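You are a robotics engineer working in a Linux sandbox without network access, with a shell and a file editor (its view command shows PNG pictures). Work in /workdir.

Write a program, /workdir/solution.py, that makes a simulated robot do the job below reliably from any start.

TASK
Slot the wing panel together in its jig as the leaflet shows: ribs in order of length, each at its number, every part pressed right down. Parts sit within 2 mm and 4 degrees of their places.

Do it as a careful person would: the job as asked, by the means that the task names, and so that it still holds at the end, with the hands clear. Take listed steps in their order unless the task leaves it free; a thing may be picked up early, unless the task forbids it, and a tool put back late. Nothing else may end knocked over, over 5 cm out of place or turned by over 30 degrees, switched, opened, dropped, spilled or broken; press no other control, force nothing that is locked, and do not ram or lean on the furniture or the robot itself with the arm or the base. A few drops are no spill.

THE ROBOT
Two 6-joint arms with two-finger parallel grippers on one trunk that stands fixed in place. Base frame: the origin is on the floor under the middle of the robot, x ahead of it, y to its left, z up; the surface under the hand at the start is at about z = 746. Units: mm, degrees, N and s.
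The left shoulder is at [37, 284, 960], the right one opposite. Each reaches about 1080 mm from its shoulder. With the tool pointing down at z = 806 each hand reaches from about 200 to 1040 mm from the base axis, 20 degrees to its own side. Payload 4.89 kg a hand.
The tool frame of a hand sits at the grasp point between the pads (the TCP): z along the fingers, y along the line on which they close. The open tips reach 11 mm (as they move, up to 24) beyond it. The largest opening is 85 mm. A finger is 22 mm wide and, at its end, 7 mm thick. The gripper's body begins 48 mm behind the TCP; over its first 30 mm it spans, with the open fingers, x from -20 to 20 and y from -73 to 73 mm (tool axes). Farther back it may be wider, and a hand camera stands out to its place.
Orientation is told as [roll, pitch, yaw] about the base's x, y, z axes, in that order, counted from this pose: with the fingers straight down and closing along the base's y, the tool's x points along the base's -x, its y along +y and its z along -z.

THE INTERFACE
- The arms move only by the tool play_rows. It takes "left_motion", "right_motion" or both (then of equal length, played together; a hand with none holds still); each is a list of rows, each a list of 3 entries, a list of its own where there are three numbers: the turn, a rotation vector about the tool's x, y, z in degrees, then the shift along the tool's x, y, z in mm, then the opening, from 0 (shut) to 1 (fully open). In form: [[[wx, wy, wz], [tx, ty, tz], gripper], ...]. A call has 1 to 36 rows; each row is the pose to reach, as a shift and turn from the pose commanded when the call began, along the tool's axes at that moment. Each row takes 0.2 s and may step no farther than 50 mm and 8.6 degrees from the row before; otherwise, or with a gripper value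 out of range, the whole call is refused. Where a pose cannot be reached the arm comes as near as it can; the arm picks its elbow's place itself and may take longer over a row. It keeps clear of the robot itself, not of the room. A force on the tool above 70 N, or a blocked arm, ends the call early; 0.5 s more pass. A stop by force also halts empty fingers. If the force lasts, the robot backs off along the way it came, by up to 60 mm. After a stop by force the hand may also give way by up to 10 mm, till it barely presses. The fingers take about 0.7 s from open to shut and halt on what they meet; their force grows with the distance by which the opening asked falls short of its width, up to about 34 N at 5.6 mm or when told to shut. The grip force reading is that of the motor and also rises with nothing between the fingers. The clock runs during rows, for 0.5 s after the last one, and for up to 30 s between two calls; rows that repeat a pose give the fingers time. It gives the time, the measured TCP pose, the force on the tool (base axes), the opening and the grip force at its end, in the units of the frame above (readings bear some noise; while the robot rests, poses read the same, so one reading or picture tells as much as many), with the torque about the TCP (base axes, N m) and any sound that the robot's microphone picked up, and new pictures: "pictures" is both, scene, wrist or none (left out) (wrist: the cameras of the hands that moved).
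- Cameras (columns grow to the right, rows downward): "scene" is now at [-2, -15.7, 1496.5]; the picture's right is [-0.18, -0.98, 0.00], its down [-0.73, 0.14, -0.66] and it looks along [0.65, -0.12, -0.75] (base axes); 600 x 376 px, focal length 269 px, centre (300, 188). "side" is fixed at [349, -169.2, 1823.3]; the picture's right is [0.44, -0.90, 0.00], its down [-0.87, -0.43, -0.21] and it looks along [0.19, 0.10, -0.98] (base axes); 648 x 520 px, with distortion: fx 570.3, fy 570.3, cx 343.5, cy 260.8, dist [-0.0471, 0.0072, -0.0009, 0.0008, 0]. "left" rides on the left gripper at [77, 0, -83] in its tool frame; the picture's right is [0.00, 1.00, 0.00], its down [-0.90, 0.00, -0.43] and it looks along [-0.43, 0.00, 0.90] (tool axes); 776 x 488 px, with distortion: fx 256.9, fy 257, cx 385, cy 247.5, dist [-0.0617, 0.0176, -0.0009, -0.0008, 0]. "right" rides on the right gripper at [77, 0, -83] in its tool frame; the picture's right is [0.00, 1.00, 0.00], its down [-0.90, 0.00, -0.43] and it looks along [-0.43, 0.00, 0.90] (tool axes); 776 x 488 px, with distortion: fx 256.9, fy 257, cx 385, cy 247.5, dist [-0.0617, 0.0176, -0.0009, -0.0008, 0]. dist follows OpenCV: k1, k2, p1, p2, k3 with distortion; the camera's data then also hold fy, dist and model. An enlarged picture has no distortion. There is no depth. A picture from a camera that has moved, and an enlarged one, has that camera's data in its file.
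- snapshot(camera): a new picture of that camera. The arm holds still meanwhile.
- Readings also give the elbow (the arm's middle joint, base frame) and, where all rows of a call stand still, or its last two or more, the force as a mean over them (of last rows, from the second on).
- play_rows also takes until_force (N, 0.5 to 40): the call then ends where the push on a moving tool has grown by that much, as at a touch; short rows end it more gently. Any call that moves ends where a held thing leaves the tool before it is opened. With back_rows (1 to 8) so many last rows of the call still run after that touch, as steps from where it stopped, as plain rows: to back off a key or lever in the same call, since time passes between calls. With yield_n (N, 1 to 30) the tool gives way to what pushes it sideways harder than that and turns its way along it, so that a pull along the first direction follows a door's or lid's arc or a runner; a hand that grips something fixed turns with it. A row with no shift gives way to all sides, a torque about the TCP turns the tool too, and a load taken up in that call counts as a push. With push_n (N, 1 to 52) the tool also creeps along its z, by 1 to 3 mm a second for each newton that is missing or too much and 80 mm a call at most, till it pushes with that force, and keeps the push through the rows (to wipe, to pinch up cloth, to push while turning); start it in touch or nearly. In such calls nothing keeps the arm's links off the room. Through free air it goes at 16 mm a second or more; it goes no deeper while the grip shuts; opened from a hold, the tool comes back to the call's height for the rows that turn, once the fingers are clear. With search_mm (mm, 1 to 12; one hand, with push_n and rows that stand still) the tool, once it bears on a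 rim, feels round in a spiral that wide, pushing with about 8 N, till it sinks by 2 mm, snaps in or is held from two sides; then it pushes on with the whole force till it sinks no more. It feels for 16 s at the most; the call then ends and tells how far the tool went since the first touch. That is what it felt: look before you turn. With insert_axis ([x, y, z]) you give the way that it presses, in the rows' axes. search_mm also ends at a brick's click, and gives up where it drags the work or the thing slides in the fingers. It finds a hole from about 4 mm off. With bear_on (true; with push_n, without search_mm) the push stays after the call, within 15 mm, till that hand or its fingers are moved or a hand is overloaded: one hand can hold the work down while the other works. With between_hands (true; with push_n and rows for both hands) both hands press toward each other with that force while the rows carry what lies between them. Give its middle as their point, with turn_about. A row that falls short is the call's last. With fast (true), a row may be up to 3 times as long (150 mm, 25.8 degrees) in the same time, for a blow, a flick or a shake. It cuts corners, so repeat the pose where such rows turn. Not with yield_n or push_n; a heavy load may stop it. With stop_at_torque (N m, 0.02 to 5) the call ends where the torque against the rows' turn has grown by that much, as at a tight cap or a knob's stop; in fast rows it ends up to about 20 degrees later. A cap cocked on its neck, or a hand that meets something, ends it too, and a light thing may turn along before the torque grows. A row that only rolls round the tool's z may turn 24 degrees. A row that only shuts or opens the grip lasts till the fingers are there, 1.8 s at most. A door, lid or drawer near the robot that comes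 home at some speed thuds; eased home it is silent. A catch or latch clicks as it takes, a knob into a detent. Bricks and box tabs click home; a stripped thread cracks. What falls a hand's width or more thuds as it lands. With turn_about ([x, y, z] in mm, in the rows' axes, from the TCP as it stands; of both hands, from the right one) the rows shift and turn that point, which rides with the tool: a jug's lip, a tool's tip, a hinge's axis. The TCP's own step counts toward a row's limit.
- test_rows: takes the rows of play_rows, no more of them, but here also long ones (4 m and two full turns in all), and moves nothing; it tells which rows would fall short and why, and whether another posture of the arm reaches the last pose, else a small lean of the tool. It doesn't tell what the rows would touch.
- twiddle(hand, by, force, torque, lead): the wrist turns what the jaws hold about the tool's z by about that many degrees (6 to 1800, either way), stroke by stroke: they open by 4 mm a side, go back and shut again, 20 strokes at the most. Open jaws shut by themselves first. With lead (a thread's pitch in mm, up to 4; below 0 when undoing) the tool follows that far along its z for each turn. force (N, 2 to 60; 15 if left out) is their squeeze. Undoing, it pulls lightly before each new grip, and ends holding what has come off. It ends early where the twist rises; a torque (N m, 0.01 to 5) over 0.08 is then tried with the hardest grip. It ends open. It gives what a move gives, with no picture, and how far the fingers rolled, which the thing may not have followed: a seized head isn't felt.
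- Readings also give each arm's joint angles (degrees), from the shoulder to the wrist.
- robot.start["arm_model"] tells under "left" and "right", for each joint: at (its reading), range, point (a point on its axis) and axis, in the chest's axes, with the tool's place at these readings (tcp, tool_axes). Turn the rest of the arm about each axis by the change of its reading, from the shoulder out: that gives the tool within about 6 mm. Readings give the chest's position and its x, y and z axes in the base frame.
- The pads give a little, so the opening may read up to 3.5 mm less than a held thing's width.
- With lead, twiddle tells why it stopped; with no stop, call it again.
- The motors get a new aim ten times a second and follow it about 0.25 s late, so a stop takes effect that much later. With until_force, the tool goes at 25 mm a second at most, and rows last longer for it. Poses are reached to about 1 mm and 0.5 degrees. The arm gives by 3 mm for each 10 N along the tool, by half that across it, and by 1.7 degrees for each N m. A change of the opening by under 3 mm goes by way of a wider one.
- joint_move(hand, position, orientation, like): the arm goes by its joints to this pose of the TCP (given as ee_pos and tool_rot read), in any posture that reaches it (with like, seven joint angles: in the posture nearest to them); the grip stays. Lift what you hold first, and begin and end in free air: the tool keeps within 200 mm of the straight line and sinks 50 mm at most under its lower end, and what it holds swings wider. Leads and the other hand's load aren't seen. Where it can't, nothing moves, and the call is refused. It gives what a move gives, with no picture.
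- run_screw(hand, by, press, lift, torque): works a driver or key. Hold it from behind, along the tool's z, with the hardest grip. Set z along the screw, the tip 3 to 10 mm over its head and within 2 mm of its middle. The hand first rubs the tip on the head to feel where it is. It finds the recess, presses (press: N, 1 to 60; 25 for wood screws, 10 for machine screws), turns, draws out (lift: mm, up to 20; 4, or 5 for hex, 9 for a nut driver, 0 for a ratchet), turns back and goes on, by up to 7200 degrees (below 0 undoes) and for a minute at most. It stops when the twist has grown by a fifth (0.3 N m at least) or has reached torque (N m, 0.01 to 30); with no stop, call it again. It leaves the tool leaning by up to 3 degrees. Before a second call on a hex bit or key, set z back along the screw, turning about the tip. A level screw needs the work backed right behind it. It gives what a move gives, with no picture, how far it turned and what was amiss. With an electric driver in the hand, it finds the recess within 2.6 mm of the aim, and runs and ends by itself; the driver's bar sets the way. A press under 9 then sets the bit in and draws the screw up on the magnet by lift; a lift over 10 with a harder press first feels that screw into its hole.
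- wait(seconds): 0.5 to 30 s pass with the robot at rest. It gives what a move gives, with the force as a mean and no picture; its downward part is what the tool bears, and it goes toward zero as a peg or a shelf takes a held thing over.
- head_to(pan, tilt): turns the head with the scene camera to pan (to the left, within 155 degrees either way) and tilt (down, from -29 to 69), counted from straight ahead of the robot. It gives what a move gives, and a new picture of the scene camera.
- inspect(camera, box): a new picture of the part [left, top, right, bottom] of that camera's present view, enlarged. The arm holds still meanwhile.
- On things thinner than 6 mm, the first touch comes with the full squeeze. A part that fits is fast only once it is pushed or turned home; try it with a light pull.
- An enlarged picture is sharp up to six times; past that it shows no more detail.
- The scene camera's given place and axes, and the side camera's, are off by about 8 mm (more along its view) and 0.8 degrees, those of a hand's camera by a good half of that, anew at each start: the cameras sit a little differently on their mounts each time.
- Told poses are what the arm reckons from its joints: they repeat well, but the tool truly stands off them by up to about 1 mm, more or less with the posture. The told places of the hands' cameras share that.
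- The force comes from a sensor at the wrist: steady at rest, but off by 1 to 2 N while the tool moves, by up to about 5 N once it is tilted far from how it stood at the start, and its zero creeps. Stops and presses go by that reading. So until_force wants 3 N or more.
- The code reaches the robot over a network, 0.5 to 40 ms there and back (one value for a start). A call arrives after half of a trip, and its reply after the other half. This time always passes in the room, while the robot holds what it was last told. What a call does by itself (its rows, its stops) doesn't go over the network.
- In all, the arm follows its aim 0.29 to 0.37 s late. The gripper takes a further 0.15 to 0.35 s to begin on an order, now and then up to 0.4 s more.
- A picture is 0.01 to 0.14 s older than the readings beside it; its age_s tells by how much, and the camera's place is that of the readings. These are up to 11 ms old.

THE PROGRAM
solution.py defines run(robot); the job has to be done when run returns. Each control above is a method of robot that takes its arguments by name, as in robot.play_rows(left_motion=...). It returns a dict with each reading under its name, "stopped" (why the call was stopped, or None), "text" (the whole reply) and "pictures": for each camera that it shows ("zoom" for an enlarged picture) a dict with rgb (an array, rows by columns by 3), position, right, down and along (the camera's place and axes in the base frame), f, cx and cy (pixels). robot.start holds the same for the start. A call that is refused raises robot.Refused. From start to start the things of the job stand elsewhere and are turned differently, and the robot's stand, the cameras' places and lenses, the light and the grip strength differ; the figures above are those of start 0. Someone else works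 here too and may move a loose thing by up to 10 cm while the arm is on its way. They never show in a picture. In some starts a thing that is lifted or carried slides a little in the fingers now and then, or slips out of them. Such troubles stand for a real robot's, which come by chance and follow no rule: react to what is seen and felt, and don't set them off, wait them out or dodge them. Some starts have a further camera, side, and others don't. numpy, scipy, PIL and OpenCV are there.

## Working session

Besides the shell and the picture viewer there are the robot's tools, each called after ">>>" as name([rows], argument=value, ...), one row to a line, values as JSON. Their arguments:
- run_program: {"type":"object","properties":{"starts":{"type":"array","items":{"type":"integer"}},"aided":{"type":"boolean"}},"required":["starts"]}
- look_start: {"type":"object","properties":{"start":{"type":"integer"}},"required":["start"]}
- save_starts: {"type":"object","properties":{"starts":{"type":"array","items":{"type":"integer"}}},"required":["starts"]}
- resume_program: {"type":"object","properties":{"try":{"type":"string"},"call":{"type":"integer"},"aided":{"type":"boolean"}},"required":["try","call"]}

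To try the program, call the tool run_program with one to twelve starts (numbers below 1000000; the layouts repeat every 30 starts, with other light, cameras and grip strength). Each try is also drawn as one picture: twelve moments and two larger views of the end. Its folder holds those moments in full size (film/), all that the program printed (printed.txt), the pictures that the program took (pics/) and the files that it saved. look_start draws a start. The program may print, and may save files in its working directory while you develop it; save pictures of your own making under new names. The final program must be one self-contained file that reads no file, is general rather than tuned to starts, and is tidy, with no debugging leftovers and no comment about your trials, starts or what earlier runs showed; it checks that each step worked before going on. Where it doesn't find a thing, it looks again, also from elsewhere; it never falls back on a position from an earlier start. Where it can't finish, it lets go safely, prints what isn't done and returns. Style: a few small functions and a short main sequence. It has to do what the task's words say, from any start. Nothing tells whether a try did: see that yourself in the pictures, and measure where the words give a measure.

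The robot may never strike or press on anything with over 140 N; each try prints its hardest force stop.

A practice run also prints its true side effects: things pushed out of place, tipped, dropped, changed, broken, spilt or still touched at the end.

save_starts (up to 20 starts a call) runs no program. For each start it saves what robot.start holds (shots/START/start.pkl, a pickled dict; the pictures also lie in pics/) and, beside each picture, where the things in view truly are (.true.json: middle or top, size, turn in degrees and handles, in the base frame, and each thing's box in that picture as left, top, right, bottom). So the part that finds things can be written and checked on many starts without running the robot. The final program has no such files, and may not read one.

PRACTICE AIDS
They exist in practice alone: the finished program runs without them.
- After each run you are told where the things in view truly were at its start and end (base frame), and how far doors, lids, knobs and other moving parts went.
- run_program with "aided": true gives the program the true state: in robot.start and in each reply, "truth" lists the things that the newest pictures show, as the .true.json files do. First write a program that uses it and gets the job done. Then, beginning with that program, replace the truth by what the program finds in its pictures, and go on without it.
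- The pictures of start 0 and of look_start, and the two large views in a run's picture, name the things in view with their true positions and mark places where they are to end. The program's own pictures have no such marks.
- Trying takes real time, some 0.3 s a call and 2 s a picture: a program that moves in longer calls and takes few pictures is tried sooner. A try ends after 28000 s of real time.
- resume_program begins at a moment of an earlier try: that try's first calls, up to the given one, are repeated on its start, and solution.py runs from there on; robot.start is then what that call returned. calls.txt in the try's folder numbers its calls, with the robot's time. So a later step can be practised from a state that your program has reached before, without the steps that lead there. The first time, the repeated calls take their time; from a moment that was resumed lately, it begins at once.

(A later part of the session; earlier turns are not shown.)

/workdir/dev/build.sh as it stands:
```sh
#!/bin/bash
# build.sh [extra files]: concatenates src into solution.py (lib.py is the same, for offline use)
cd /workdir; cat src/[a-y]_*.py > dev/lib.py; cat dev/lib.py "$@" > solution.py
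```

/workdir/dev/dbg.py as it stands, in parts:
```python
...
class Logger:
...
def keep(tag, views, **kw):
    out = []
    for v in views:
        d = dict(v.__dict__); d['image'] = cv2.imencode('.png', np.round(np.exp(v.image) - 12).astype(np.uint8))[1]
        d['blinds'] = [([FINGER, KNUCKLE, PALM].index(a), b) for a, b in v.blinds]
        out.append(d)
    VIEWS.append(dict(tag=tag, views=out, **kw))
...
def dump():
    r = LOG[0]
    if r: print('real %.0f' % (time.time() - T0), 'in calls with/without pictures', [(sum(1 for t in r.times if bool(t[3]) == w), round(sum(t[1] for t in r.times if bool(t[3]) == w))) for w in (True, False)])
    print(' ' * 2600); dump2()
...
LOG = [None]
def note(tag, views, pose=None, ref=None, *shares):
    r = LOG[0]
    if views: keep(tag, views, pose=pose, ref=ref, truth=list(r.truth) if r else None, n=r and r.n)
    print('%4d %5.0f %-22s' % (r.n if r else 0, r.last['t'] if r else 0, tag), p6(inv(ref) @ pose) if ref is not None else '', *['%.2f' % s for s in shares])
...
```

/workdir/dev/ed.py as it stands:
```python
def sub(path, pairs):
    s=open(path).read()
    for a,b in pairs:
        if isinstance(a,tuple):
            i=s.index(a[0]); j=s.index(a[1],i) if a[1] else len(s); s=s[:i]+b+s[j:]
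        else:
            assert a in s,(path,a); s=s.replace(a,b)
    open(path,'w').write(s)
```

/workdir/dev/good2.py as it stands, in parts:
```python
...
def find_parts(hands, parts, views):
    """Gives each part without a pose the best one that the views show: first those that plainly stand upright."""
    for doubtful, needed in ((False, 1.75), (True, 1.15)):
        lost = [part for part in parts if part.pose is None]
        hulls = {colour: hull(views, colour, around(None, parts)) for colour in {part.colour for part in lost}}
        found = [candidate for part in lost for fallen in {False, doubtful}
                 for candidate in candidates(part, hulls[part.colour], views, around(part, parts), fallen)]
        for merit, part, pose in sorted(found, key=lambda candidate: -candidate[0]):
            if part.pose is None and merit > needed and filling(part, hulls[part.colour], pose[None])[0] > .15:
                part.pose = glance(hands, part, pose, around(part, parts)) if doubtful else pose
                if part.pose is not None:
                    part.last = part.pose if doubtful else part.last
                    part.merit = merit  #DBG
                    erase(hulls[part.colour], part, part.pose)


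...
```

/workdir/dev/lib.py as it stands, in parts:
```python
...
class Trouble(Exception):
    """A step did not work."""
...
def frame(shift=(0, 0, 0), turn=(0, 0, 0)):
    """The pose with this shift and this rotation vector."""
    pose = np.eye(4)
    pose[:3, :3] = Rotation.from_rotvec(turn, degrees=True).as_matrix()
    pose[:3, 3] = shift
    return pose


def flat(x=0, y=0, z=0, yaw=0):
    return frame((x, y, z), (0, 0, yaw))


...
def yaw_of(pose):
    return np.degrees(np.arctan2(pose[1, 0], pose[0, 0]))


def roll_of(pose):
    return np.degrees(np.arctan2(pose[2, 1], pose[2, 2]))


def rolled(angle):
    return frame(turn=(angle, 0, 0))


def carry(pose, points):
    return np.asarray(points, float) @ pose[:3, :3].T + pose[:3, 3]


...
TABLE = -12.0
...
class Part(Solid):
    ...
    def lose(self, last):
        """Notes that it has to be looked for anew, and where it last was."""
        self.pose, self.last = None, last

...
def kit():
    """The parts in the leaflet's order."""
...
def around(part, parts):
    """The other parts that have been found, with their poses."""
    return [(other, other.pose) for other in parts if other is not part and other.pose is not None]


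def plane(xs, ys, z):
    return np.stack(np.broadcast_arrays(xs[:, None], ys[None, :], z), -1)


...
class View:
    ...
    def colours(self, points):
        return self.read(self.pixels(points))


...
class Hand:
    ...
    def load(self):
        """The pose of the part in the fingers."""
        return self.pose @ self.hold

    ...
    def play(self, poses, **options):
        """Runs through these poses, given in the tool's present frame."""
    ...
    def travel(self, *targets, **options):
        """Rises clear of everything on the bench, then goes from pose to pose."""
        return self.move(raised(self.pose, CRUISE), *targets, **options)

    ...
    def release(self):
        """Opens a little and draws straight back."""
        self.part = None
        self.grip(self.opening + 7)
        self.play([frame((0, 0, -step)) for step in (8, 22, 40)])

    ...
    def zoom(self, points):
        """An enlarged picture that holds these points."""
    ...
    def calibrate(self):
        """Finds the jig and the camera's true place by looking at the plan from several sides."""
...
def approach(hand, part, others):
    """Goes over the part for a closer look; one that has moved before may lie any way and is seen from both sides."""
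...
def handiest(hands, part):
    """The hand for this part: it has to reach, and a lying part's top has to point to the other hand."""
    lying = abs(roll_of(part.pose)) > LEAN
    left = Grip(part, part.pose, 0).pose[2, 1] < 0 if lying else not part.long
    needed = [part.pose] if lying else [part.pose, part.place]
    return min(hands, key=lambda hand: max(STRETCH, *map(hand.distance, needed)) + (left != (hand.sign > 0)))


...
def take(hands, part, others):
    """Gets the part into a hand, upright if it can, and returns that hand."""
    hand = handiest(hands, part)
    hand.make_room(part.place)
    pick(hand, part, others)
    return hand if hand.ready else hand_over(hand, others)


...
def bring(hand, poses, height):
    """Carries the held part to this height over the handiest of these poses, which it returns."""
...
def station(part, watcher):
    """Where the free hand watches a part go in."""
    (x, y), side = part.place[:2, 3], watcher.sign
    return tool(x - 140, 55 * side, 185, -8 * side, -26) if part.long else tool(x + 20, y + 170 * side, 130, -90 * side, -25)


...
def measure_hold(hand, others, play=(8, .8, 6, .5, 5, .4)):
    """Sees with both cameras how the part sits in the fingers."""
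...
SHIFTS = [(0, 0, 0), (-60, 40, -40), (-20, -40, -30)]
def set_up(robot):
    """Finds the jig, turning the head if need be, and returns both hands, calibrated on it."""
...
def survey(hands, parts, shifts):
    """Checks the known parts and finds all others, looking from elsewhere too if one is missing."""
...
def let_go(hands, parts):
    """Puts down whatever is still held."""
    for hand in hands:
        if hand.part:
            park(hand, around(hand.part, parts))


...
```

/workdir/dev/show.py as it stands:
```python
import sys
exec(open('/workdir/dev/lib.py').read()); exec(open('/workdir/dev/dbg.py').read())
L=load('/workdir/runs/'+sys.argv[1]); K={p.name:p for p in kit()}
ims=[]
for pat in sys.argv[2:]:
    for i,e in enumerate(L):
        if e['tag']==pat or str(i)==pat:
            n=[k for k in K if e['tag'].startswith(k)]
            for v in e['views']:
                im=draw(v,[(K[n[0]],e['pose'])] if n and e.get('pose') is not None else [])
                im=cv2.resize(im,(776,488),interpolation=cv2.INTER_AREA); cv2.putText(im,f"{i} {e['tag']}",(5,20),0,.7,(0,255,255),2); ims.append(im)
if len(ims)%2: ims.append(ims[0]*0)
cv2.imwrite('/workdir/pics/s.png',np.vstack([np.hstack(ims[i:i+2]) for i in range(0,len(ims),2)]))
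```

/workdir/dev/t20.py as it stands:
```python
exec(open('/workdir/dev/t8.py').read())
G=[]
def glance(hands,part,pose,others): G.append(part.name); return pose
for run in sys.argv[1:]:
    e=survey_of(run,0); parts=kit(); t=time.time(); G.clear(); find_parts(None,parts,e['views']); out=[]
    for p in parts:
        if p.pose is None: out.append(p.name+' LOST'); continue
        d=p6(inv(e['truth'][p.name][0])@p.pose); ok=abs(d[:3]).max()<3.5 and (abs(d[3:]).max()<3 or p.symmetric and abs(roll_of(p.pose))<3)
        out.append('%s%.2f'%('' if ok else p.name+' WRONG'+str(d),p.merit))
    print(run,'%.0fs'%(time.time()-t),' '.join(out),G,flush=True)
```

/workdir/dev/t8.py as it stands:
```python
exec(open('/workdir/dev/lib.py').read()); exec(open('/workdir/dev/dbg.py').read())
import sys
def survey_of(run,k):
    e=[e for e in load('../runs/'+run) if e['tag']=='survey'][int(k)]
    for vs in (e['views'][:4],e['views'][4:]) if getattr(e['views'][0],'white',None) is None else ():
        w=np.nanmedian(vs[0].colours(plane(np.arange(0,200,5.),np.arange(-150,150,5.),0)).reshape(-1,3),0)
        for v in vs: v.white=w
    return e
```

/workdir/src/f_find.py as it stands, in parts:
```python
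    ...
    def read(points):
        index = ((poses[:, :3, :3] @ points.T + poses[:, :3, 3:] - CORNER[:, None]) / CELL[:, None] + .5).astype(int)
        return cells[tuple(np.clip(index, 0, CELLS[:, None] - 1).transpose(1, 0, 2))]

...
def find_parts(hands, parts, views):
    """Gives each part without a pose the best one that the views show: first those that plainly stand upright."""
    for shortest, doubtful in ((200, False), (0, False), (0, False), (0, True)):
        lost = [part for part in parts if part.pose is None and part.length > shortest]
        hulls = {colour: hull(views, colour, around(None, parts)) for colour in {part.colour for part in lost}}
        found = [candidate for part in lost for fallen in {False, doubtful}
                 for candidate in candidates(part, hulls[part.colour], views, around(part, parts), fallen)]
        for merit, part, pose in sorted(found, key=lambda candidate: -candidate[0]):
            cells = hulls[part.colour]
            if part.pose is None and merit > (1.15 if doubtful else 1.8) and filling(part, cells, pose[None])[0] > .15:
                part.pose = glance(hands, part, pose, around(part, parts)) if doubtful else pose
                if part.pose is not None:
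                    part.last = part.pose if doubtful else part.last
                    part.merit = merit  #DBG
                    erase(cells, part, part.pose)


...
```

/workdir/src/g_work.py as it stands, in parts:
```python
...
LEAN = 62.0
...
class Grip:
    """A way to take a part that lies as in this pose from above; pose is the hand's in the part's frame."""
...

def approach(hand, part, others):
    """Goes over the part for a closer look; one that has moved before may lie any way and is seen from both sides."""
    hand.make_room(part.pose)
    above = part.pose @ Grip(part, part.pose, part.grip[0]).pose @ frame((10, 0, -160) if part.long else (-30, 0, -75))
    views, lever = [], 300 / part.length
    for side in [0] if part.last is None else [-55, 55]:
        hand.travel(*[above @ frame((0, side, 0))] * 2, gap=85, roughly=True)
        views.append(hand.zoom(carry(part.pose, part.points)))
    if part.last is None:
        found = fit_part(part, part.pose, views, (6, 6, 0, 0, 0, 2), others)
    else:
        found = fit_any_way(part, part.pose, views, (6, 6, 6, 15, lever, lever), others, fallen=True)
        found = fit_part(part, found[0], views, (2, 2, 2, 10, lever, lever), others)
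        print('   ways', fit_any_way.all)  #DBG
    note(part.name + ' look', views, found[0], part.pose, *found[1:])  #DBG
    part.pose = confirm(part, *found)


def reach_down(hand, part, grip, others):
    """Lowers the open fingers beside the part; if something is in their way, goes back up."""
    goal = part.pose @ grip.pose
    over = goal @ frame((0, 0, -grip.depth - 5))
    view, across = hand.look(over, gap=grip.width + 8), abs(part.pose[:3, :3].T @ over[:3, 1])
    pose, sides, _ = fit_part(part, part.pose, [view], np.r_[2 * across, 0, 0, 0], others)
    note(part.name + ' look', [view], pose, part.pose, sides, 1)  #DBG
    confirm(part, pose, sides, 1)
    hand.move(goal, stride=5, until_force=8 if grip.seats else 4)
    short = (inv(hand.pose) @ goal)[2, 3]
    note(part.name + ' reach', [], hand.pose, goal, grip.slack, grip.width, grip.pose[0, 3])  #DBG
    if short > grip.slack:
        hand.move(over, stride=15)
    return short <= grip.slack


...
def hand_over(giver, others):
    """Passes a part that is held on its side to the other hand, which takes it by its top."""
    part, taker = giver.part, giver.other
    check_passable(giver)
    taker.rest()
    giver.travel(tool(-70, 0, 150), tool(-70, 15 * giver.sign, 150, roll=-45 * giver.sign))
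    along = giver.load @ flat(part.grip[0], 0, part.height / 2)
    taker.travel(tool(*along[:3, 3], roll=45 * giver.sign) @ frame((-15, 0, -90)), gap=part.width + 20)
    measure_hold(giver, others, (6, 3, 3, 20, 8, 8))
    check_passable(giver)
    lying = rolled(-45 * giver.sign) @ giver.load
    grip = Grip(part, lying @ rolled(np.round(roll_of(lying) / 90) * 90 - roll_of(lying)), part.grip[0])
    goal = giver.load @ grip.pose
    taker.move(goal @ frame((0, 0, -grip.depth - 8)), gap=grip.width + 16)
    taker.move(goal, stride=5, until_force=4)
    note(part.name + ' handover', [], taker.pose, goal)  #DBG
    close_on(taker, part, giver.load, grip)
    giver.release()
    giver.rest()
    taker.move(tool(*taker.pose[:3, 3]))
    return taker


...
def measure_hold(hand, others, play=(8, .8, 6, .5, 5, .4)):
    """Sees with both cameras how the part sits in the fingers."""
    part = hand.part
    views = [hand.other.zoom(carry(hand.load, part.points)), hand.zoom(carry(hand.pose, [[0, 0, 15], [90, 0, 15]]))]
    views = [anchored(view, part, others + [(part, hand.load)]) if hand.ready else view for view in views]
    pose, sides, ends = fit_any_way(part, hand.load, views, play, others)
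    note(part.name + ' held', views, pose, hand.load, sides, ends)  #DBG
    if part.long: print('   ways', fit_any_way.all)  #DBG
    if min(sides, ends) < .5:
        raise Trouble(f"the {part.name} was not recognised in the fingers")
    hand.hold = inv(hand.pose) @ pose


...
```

```bash
cd /workdir && cat > /tmp/e.py <<'EOF'
exec(open('/workdir/dev/ed.py').read())
sub('/workdir/src/f_find.py',[
("    for shortest, doubtful in ((200, False), (0, False), (0, False), (0, True)):\n","    for shortest, needed in ((200, 1.8), (0, 1.8), (0, 1.65), (0, 1.15)):\n        doubtful = needed < 1.5\n"),
("merit > (1.15 if doubtful else 1.8) and","merit > needed and")])
EOF
python /tmp/e.py
cat > dev/x2.py <<'EOF'

def ends_zoom(hand, part, pose, tag):
    for x in part.ends:
        v = hand.zoom(carry(pose, [[x, 0, 0], [x, 0, 20]]))
        keep('top spar ' + tag, [v], pose=pose, truth=list(LOG[0].truth), n=LOG[0].n)

def run(robot):
    robot = LOG[0] = Logger(robot)
    parts = kit(); hands = set_up(robot); top = parts[-1]
    try:
        for hand in reversed(hands): hand.calibrate()
        survey(hands, parts, SHIFTS[:1])
        hand = take(hands, top, around(top, parts))
        for lean in (35, -35):
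            bring(hand, top.places, 24); hand.other.travel(station(top, hand.other), gap=85, roughly=True)
            measure_hold(hand, around(top, parts)); ends_zoom(hand.other, top, hand.load, 'heldend')
            bring(hand, [flat(-120, 0, TABLE, 90) @ rolled(lean)], 14)
            top.lose(hand.load); hand.release()
            survey(hands, parts, SHIFTS[:2])
            print('true', [t for t in robot.seen + robot.truth if t['name'] == 'top spar'][-1:])
            h = handiest(hands, top); approach(h, top, around(top, parts)); ends_zoom(h, top, top.pose, 'lyingend')
            hand = take(hands, top, around(top, parts))
            print('true', [t for t in robot.seen + robot.truth if t['name'] == 'top spar'][-1:])
        bring(hand, top.places, 24); hand.other.travel(station(top, hand.other), gap=85, roughly=True)
        measure_hold(hand, around(top, parts)); ends_zoom(hand.other, top, hand.load, 'heldend')
        print('true', [t for t in robot.seen + robot.truth if t['name'] == 'top spar'][-1:])
    except Trouble as t: print(t)
    dump()
EOF
dev/build.sh dev/dbg.py dev/x2.py
```

```text
(no output)
```

>>> run_program(starts=[9], aided=true)

```text
start 9: the program ran to its end; ended at 192 s after 77 calls; force stops 0; side effects: wg upper is still touched; picture: runs/032_start9/film.png
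truly, at the start (base frame, mm): wing rib middle [659.0, 363.0, 766.0], turned -90.0 degrees; wing rib middle [641.0, 336.0, 764.0], turned -90.0 degrees; wing rib middle [672.0, 309.0, 767.0], turned -90.0 degrees; wing rib middle [650.0, 282.0, 765.0], turned -90.0 degrees; wing rib middle [636.0, 255.0, 763.0], turned -90.0 degrees; wing rib middle [663.0, 228.0, 766.0], turned -90.0 degrees; wing rib middle [645.0, 201.0, 764.0], turned -90.0 degrees; wing rib middle [668.0, 174.0, 767.0], turned -90.0 degrees; wing rib middle [654.0, 147.0, 765.0], turned -90.0 degrees; main spar middle [710.0, -312.0, 761.0], turned 0.0 degrees; rear spar middle [710.0, -343.0, 758.0], turned 0.0 degrees; top spar middle [710.0, -374.0, 762.0], turned 0.0 degrees; leading edge strip middle [710.0, -407.0, 758.0], turned 0.0 degrees; trailing edge strip middle [710.0, -446.0, 756.0], turned 0.0 degrees; yellow video lead middle [636.0, 469.0, 743.0]
truly, at the end (base frame, mm): wing rib middle [659.0, 363.0, 766.0], turned -90.0 degrees; wing rib middle [641.0, 336.0, 764.0], turned -90.0 degrees; wing rib middle [672.0, 309.0, 767.0], turned -90.0 degrees; wing rib middle [650.0, 282.0, 765.0], turned -90.0 degrees; wing rib middle [636.0, 255.0, 763.0], turned -90.0 degrees; wing rib middle [663.0, 228.0, 766.0], turned -90.0 degrees; wing rib middle [645.0, 201.0, 764.0], turned -90.0 degrees; wing rib middle [668.0, 174.0, 767.0], turned -90.0 degrees; wing rib middle [654.0, 147.0, 765.0], turned -90.0 degrees; main spar middle [710.0, -312.0, 761.0], turned 0.0 degrees; rear spar middle [710.0, -343.0, 758.0], turned 0.0 degrees; top spar middle [435.0, -82.0, 885.0], turned -179.0 degrees; leading edge strip middle [710.0, -407.0, 758.0], turned 0.0 degrees; trailing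 edge strip middle [710.0, -446.0, 756.0], turned 0.0 degrees; leaflet middle [945.0, -53.0, 873.0], turned -93.0 degrees
```

```bash
cd /workdir && grep -v " check " runs/032_start9/printed.txt | cut -c1-330 | grep -v '^ *$'; cd dev; python show.py 032_start9 "top spar heldend" "top spar lyingend" "top spar held"
```

```text
right cal [589.64 -81.11 751.87] -0.13 [-1.49  3.94  3.37] [ 0.06  0.01 -0.02] 0.85
left cal [591.41 -79.76 753.15] -0.11 [-0.34  2.14 -5.65] [-0.09 -0.27 -0.15] 0.88
  28    94 top spar look          [-0.26 -0.34  0.    0.    0.   -0.  ] 1.00 1.00
  29    96 top spar look          [ 0.  0.  0.  0.  0. -0.] 0.96 1.00
  30    98 top spar reach         [ 0.27  0.04  0.17 -0.   -0.3  -0.26] 7.82 4.00 19.00
  36   108 top spar held          [-1.38 -0.02 -0.36  0.05  0.03  0.11] 0.98 0.90
   ways [1.43, 1.12]
  58   161 top spar glance        [-0.76 -2.   -0.26  5.92 -0.   -0.11] 1.00 0.85
  FOUND top spar 2.09 [-106.26   -0.09  -11.51] [-75.16  -0.08  88.38] [-112.64    1.86  -11.87] (90, [740.0, 744.0])
true [{'name': 'top spar', 'centre': [477.0, -79.0, 742.0], 'size': [330.0, 4.0, 20.0], 'yaw': -90.0, 'tilt': 90, 'foot_top_z': [740.0, 744.0]}]
   ways [1.47, 1.46, 1.46, 1.5, 0.98, 1.03, 0.99, 1.05, 0.96, 1.17]
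  62   167 top spar look          [-2.15 -1.88  0.58 -8.49  0.04  0.03] 0.97 1.00
   ways [1.43, 1.43, 1.46, 1.49, 1.28, 1.02, 0.92, 1.19, 0.97, 0.84]
  68   172 top spar look          [ 0.6  -0.28  0.13 -9.3  -0.01 -0.32] 0.93 1.00
  69   175 top spar look          [-0.   -0.02 -0.08  0.    0.   -0.  ] 0.92 1.00
  70   177 top spar reach         [-0.1  -0.39 -1.29 -0.3  -0.25 -0.08] 3.50 18.61 88.00
  77   192 top spar held          [ 4.92  0.95 -1.    4.14  0.38  0.  ] 0.96 0.00
   ways [0.96, 0.83]
the top spar was not recognised in the fingers
real 290 in calls with/without pictures [(40, 89), (37, 140)]
```

View /workdir/pics/s.png

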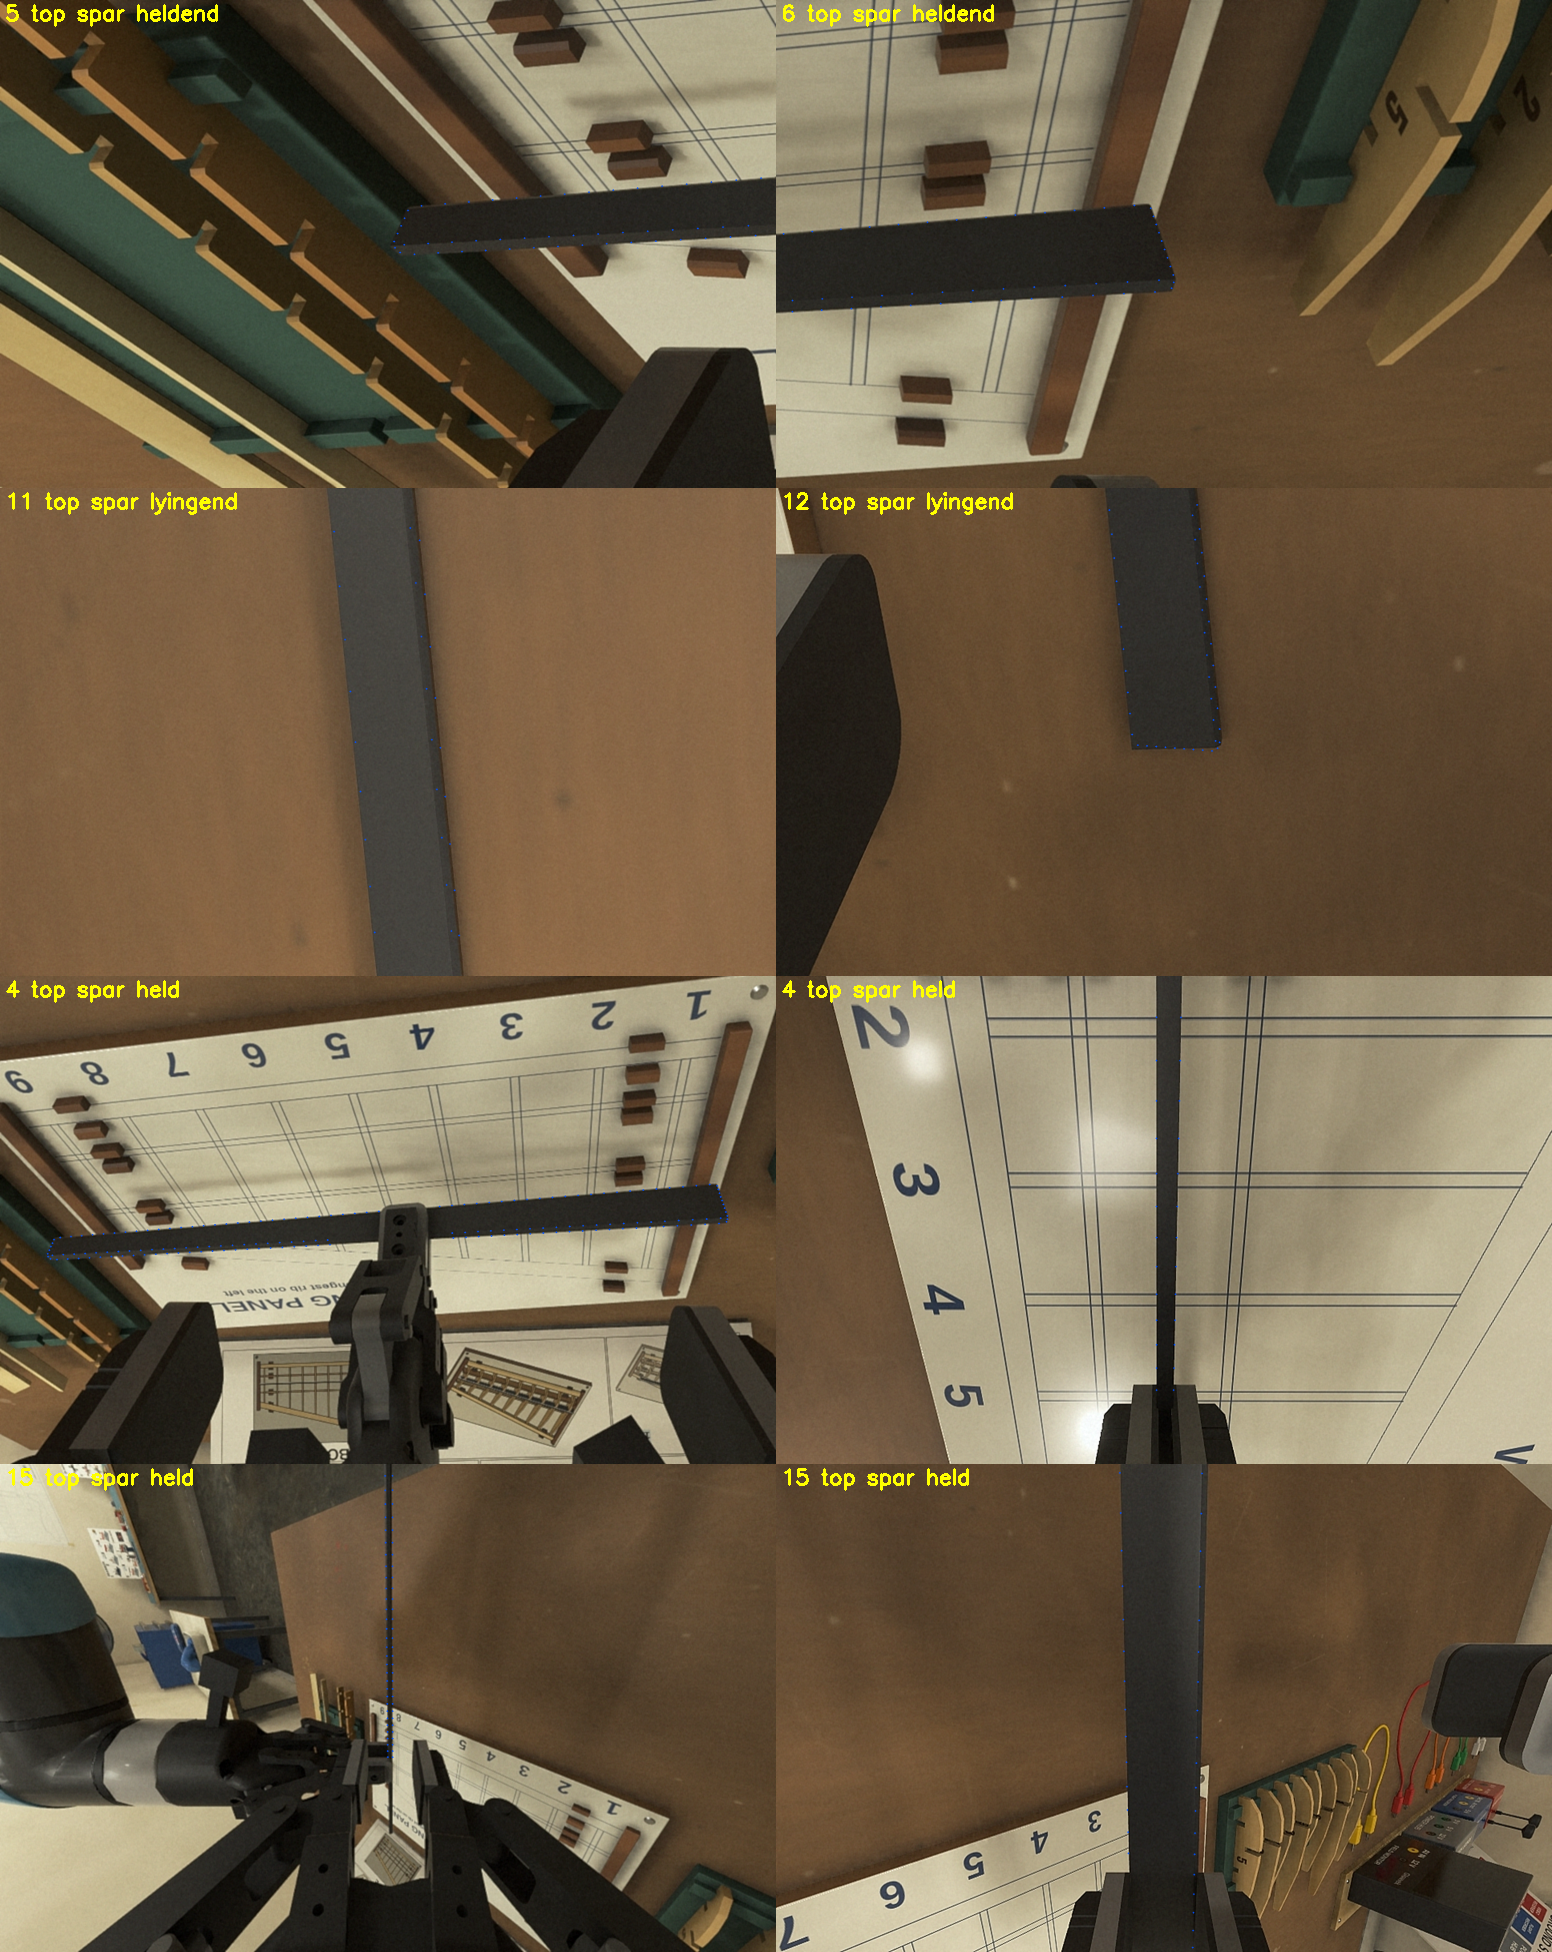

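```bash
cd /workdir && cat > /tmp/e.py <<'EOF'
exec(open('/workdir/dev/ed.py').read())
sub('/workdir/src/g_work.py',[
("    if min(sides, ends) < .5:","    if sides < .5 or (play[0] and ends < .5):"),
("measure_hold(giver, others, (6, 3, 3, 20, 8, 8))","measure_hold(giver, others, (0 if part.long else 6, 3, 3, 20, 8, 8))"),
("def reach_down(",'''def tell_foot(hand, spar):
    """Tells the lying top spar's foot from its sloping top: its ends are square to the foot."""
    end = spar.ends[int(abs(yaw_of(spar.pose)) > 90)]
    hand.travel(*[spar.pose @ Grip(spar, spar.pose, end).pose @ frame((-77, 0, -75))] * 2, roughly=True)
    along, up = end + np.linspace(-6, 6, 121), np.linspace(2.5, 9.5, 15)
    face = carry(spar.pose @ rolled(90), plane(along, up, 0))
    view = hand.zoom(face.reshape(-1, 3))
    step = norm(gaussian_filter1d(view.colours(face), 2, axis=0, order=1), axis=2) ** 4
    note(spar.name + ' foot', [view], spar.pose, spar.pose, 100 * np.polyfit(up, along @ step / step.sum(0), 1)[0])  #DBG
    if np.polyfit(up, along @ step / step.sum(0), 1)[0] < -.013:
        spar.pose = spar.pose @ flat(z=8) @ frame(turn=(180, 0, 2.3)) @ flat(z=-8)


def reach_down('''),
("""    approach(hand, part, others)
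    for grip""","""    approach(hand, part, others)
    if part.name == "top spar" and LEAN < abs(roll_of(part.pose)) < 180 - LEAN:
        tell_foot(hand, part)
    for grip""")])
EOF
python /tmp/e.py; cat > dev/x2.py <<'EOF'

def run(robot):
    robot = LOG[0] = Logger(robot)
    parts = kit(); hands = set_up(robot); top = parts[-1]
    FLIP = flat(z=8) @ frame(turn=(180, 0, 2.3)) @ flat(z=-8)
    def true(): print('true', [(t['centre'], t['yaw'], t['tilt']) for t in robot.seen + robot.truth if t['name'] == 'top spar'][-1:])
    def get():
        for k in range(5):
            try:
                let_go(hands, parts); survey(hands, parts, SHIFTS[:2]); true()
                if k == 0 and wrong: top.pose = top.pose @ FLIP
                hand = take(hands, top, around(top, parts))
                bring(hand, top.places, 24); hand.other.travel(station(top, hand.other), gap=85, roughly=True)
                measure_hold(hand, around(top, parts)); true()
                return hand
            except Trouble as t: print(t)
        raise Trouble('gave up')
    try:
        for hand in reversed(hands): hand.calibrate()
        wrong = False; hand = get()
        for where, wrong in ((flat(-120, 0, TABLE, 90) @ rolled(35), False), (flat(-130, -60, TABLE, 30) @ rolled(-35), True), (flat(-150, 20, TABLE, 100) @ rolled(-35), True)):
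            bring(hand, [where], 14); top.lose(hand.load); hand.release()
            hand = get()
    except Trouble as t: print(t)
    dump()
EOF
dev/build.sh dev/dbg.py dev/x2.py
```

```text
(no output)
```

>>> run_program(starts=[11], aided=true)

```text
start 11: the program ran to its end; ended at 546 s after 242 calls; force stops 0; side effects: wg upper is still touched; picture: runs/033_start11/film.png
truly, at the start (base frame, mm): wing rib middle [609.0, 363.0, 766.0], turned -90.0 degrees; wing rib middle [591.0, 336.0, 764.0], turned -90.0 degrees; wing rib middle [622.0, 309.0, 767.0], turned -90.0 degrees; wing rib middle [600.0, 282.0, 765.0], turned -90.0 degrees; wing rib middle [586.0, 255.0, 763.0], turned -90.0 degrees; wing rib middle [613.0, 228.0, 766.0], turned -90.0 degrees; wing rib middle [595.0, 201.0, 764.0], turned -90.0 degrees; wing rib middle [618.0, 174.0, 767.0], turned -90.0 degrees; wing rib middle [604.0, 147.0, 765.0], turned -90.0 degrees; main spar middle [660.0, -312.0, 761.0], turned 0.0 degrees; rear spar middle [552.0, -151.0, 758.0], turned -22.0 degrees; top spar middle [660.0, -374.0, 762.0], turned 0.0 degrees; leading edge strip middle [660.0, -407.0, 758.0], turned 0.0 degrees; trailing edge strip middle [660.0, -446.0, 756.0], turned 0.0 degrees; leaflet middle [888.0, -62.0, 873.0], turned -93.0 degrees; yellow video lead middle [586.0, 469.0, 743.0]
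truly, at the end (base frame, mm): wing rib middle [609.0, 363.0, 766.0], turned -90.0 degrees; wing rib middle [591.0, 336.0, 764.0], turned -90.0 degrees; wing rib middle [622.0, 309.0, 767.0], turned -90.0 degrees; wing rib middle [600.0, 282.0, 765.0], turned -90.0 degrees; wing rib middle [586.0, 255.0, 763.0], turned -90.0 degrees; wing rib middle [613.0, 228.0, 766.0], turned -90.0 degrees; wing rib middle [595.0, 201.0, 764.0], turned -90.0 degrees; wing rib middle [618.0, 174.0, 767.0], turned -90.0 degrees; wing rib middle [604.0, 147.0, 765.0], turned -90.0 degrees; main spar middle [660.0, -312.0, 761.0], turned 0.0 degrees; rear spar middle [552.0, -152.0, 758.0], turned -22.0 degrees; top spar middle [586.0, -79.0, 797.0], turned -90.0 degrees; leading edge strip middle [660.0, -407.0, 758.0], turned 0.0 degrees; trailing edge strip middle [660.0, -446.0, 756.0], turned 0.0 degrees; leaflet middle [888.0, -62.0, 873.0], turned -93.0 degrees
```

```bash
cd /workdir && grep -v " check " runs/033_start11/printed.txt | cut -c1-170 | grep -v '^ *$' | grep -v ways; cd dev; python show.py 033_start11 "top spar foot"
```

```text
right cal [540.7  -79.98 751.75] -0.24 [ 4.72  0.81 -0.51] [-0.14 -0.24 -0.52] 0.85
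left cal [539.87 -79.27 751.78] 0.04 [ 2.75 -4.45 -2.97] [ 0.32  0.44 -0.46] 0.88
  FOUND rib 1 2.02 [ 42.22 389.37   0.  ] [ 0.    0.   -0.05] [ 39.6  389.15   0.25] (0, [752.0, 782.0])
true [([660.0, -374.0, 762.0], 0.0, 0)]
  28    94 top spar look          [-0.31  0.23  0.    0.    0.   -0.03] 0.98 1.00
  29    96 top spar look          [0.   0.11 0.   0.   0.   0.  ] 0.83 1.00
  30    98 top spar reach         [-0.62 -0.53 -0.15  0.2   0.3   0.06] 7.82 4.00 19.00
  36   108 top spar held          [-0.26 -0.43  0.1  -0.15 -0.04 -0.18] 0.99 0.70
true [([586.0, -80.0, 798.0], -90.0, 0)]
  56   166 top spar glance        [-0.9   2.19  0.34  1.48  0.03 -0.51] 1.00 0.91
  FOUND top spar 1.86 [-120.57    1.28    5.88] [99.96  4.26 91.78] [-110.7     1.53  -11.75] (85, [740.0, 774.0])
true [([430.0, -78.0, 757.0], -88.0, 85)]
  60   172 top spar look          [ 0.08  1.07 -0.18 -3.09 -0.05 -0.39] 0.98 1.00
  62   175 top spar foot          [-0.  0.  0.  0.  0.  0.] -0.46
  63   177 top spar look          [-0.   -0.1   0.47  0.    0.    0.  ] 1.00 1.00
  64   179 top spar reach         [-0.27 -0.07  0.01  0.09  0.06 -0.15] 3.50 18.78 88.00
  71   194 top spar held          [-0.02 -0.86  0.06 -2.8   0.15 -0.01] 0.99 0.00
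  73   198 top spar handover      [-0.85  0.36 -0.57 -0.05 -0.15  0.02]
  82   215 top spar held          [-0.55  0.37 -0.58 -0.25 -0.02 -0.13] 1.00 1.00
true [([585.0, -81.0, 797.0], -90.0, 0)]
 103   275 top spar glance        [  0.39   0.44  -0.27 -11.12  -0.32  -0.33] 1.00 1.00
  FOUND top spar 1.75 [-132.66  -56.64    0.87] [-99.14  -5.33  32.65] [-139.49  -49.59  -12.75] (94, [739.0, 773.0])
true [([401.0, -129.0, 756.0], -147.0, 94)]
 108   285 top spar look          [ 0.    4.71 -0.3   9.81 -0.15 -0.44] 0.92 1.00
 110   288 top spar foot          [ 0.  0.  0. -0.  0. -0.] -1.08
 111   290 top spar look          [ 0.    0.    0.32 -0.    0.   -0.  ] 0.91 1.00
 112   292 top spar reach         [-0.29 -1.03 -0.17 -0.03  0.07 -0.33] 3.50 18.47 88.00
 118   302 top spar held          [ 0.    1.09  0.52 -5.21  0.69 -0.13] 0.98 0.00
 120   306 top spar handover      [ 0.28  0.4   0.37  0.03  0.05 -0.07]
 129   325 top spar held          [-1.93 -0.3   1.04 -0.35 -0.02  0.15] 0.99 0.80
true [([586.0, -82.0, 794.0], -90.0, 179)]
 149   374 top spar glance        [  0.05  -4.18   0.04 -19.73  -0.06  -0.13] 1.00 0.91
  FOUND top spar 2.19 [-146.2    21.88   -7.3 ] [-103.22   -0.28   99.4 ] [-153.78   20.35  -11.75] (90, [740.0, 744.0])
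true [([387.0, -59.0, 742.0], -79.0, 90)]
 153   380 top spar look          [-0.25 -1.66 -1.38  2.74 -0.16  0.54] 0.96 1.00
 155   383 top spar foot          [ 0. -0.  0. -0. -0. -0.] -4.94
 156   385 top spar look          [-0.   -0.07 -0.79  0.   -0.   -0.  ] 1.00 1.00
 157   387 top spar reach         [ 0.3  -0.08 -3.78 -0.1   0.04  0.11] 3.50 18.85 88.00
 159   389 top spar look          [-0.   -0.07 -0.71  0.   -0.   -0.  ] 0.98 1.00
 160   390 top spar reach         [-0.13  0.15 -3.91 -0.1  -0.06  0.11] 3.50 18.55 75.00
 162   393 top spar look          [-0.   -0.08 -0.95  0.   -0.   -0.  ] 1.00 1.00
 163   394 top spar reach         [-0.14  0.67 -3.57 -0.09 -0.06 -0.39] 3.50 19.16 101.00
 165   396 top spar look          [-0.   -0.07 -0.91  0.   -0.   -0.  ] 1.00 1.00
 166   398 top spar reach         [-0.28 -0.09 -3.83 -0.1  -0.16  0.11] 3.50 18.24 62.00
 170   404 top spar drag          [-0.47 -0.17 -5.33  0.29  0.2  -0.09] 65.00 0.00
 171   408 top spar drag          [ 63.97  -0.16 -14.69   0.29   0.2   -0.09]
there was no room to take the top spar
 188   448 top spar glance        [-0.1   0.1  -0.42 -8.42  0.    0.13] 1.00 1.00
  FOUND top spar 2.24 [-173.22   77.72   -8.62] [ 95.14  -0.11 100.63] [-163.03   79.31  -11.75] (90, [740.0, 744.0])
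true [([378.0, 0.0, 742.0], -79.0, 90)]
 192   454 top spar look          [-0.43  0.38  0.26  1.22 -0.04  0.57] 0.99 1.00
 194   457 top spar foot          [ 0.  0.  0. -0. -0. -0.] -1.45
 195   459 top spar look          [ 0.    0.07 -1.27  0.   -0.   -0.  ] 1.00 1.00
 196   460 top spar reach         [ 0.45  0.47 -0.78  0.1  -0.12 -0.05] 3.50 18.76 88.00
the top spar has to be taken anew
true [([355.0, -79.0, 742.0], -89.0, 90)]
 220   499 top spar look          [-2.91 -0.2  -0.71  1.14  0.41 -0.14] 0.94 1.00
 222   502 top spar foot          [ 0.  0.  0. -0. -0.  0.] -3.05
 223   508 top spar look          [-0.   -0.08 -0.2   0.   -0.   -0.  ] 0.97 1.00
 224   510 top spar reach         [ 0.05  0.17 -1.32  0.1   0.01 -0.03] 3.50 18.80 88.00
 231   525 top spar held          [ 0.01 -0.85  0.7  -3.66  0.27 -0.33] 0.95 0.00
 233   528 top spar handover      [ 0.18  0.05 -0.41  0.32 -0.1  -0.11]
 242   546 top spar held          [ 1.36  0.53 -0.45 -0.3  -0.05 -0.09] 0.99 1.00
true [([586.0, -79.0, 797.0], -90.0, 0)]
real 713 in calls with/without pictures [(95, 166), (147, 402)]
```

View /workdir/pics/s.png

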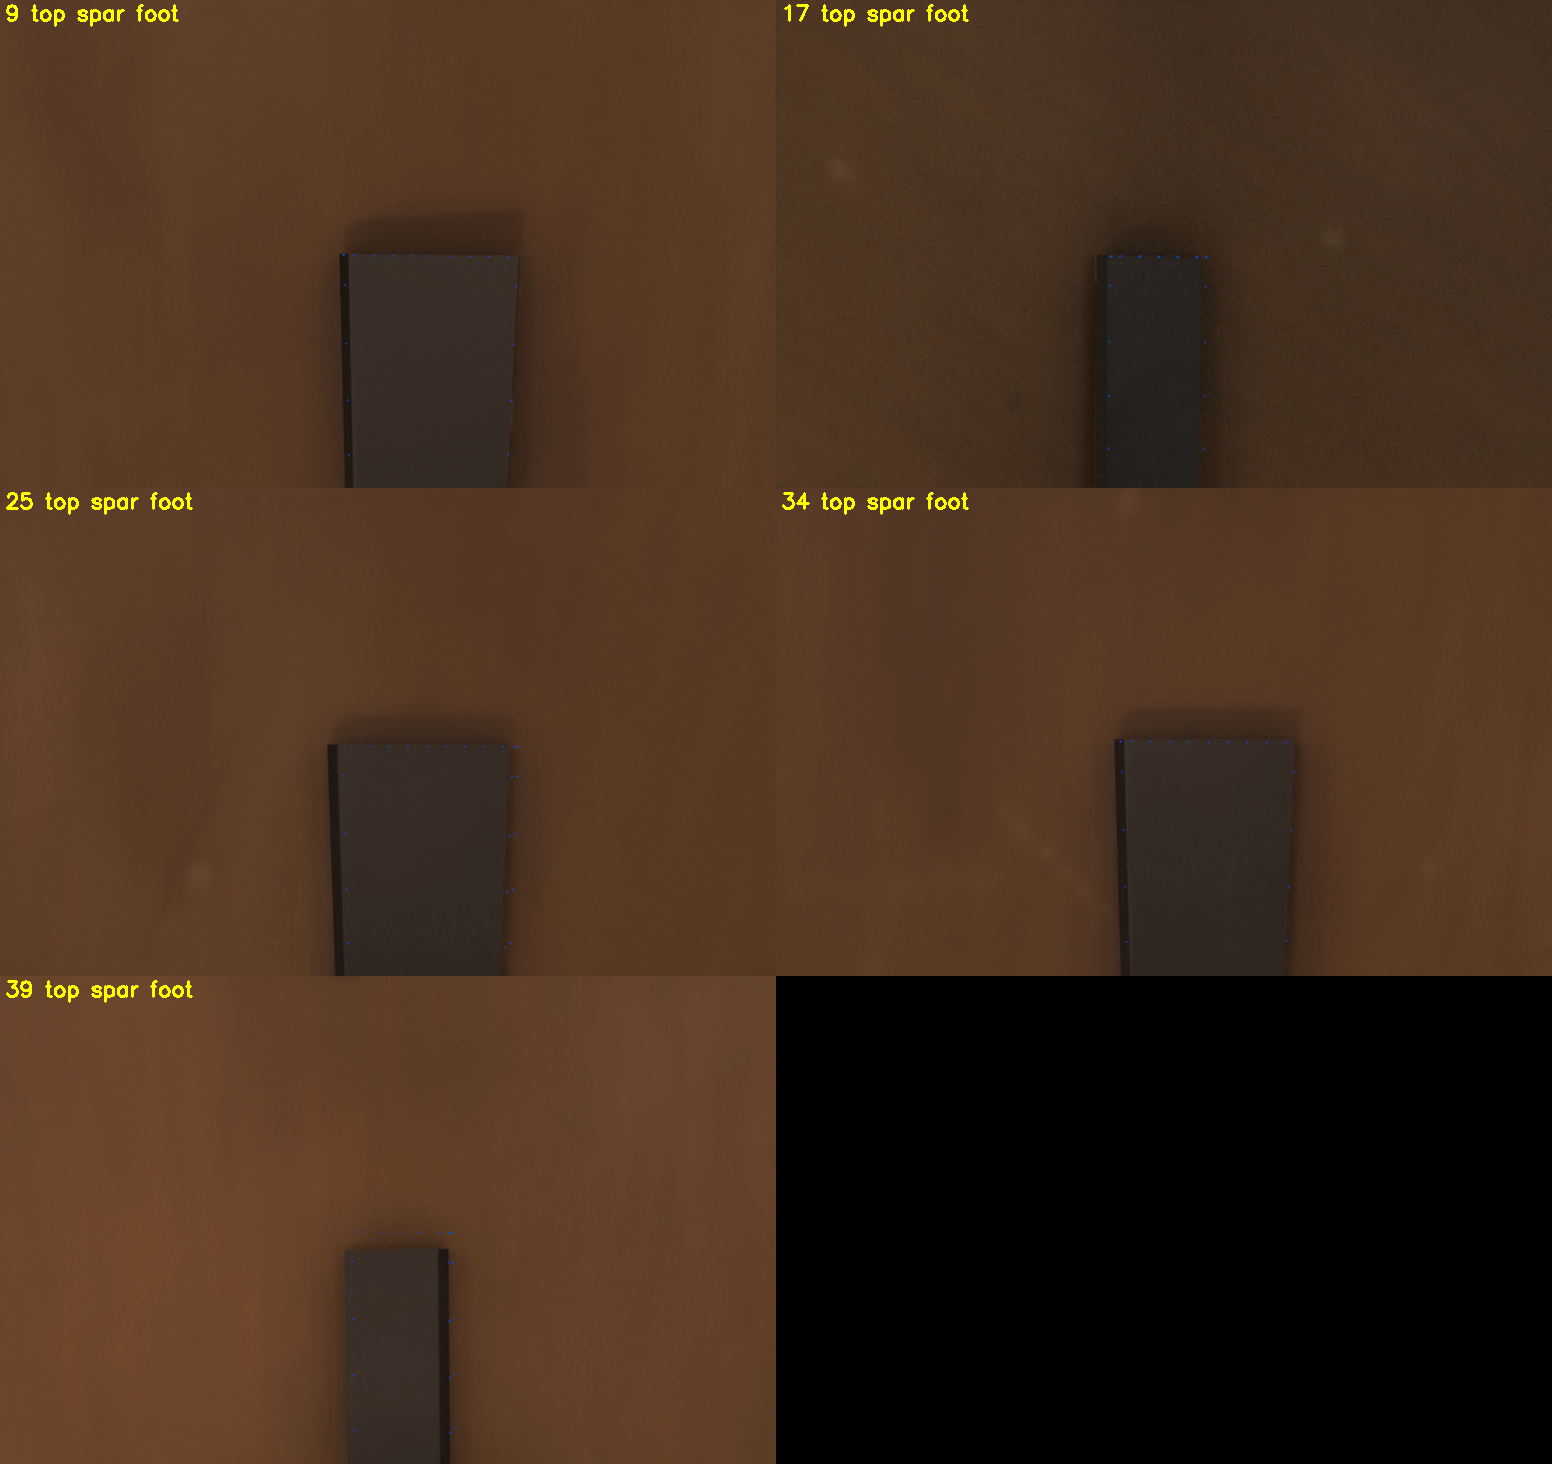

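```bash
cd /workdir/dev; cat > t21.py <<'EOF'
exec(open('/workdir/dev/lib.py').read()); exec(open('/workdir/dev/dbg.py').read())
spar=kit()[-1]
for e in load('../runs/033_start11'):
    if e['tag']!='top spar foot': continue
    pose,view=e['pose'],e['views'][0]; k=int(abs(yaw_of(pose))>90); end=spar.ends[k]; h=(11.8,20.3)[k]
    up=np.arange(-4,25,.1); along=end*np.linspace(.87,.97,40)
    prof=view.colours(carry(pose@rolled(90),plane(along,up,0))).mean(0)
    step=norm(gaussian_filter1d(prof,1.5,axis=0,order=1),axis=1)
    pair=np.minimum(step[:-10],step[10:])-step[5:-5]; z=up[5:-5]
    print(h,'best at %.1f'%z[pair.argmax()],'low %.4f high %.4f'%(pair[z<h/2].max(),pair[z>h/2].max()))
    pk=[i for i in range(1,len(up)-1) if step[i]>max(step[i-1],step[i+1],.01)]; print('   ',[(round(up[i],1),round(float(step[i]),3)) for i in pk])
EOF
python t21.py | sed 's/np.float64//g'
```

```text
20.3 best at 0.9 low 0.2058 high 0.0026
    [((0.4), 0.212), ((1.4), 0.215), ((20.4), 0.074), ((20.9), 0.021), ((22.8), 0.019)]
11.8 best at 13.2 low 0.0041 high 0.0349
    [((-1.2), 0.015), ((-0.5), 0.021), ((1.6), 0.061), ((12.6), 0.048), ((13.9), 0.047), ((15.2), 0.046), ((16.2), 0.013)]
20.3 best at -0.8 low 0.1668 high 0.0178
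    [((-3.6), 0.011), ((-2.0), 0.018), ((-1.4), 0.214), ((-0.3), 0.17), ((19.2), 0.059), ((20.0), 0.037)]
20.3 best at 0.7 low 0.1525 high 0.0173
    [((0.2), 0.179), ((1.3), 0.173), ((1.8), 0.016), ((20.2), 0.057), ((20.9), 0.038)]
11.8 best at 11.3 low 0.0080 high 0.1082
    [((-3.3), 0.011), ((-2.6), 0.01), ((-1.4), 0.019), ((-0.4), 0.053), ((10.7), 0.136), ((11.9), 0.151), ((14.2), 0.015)]
```

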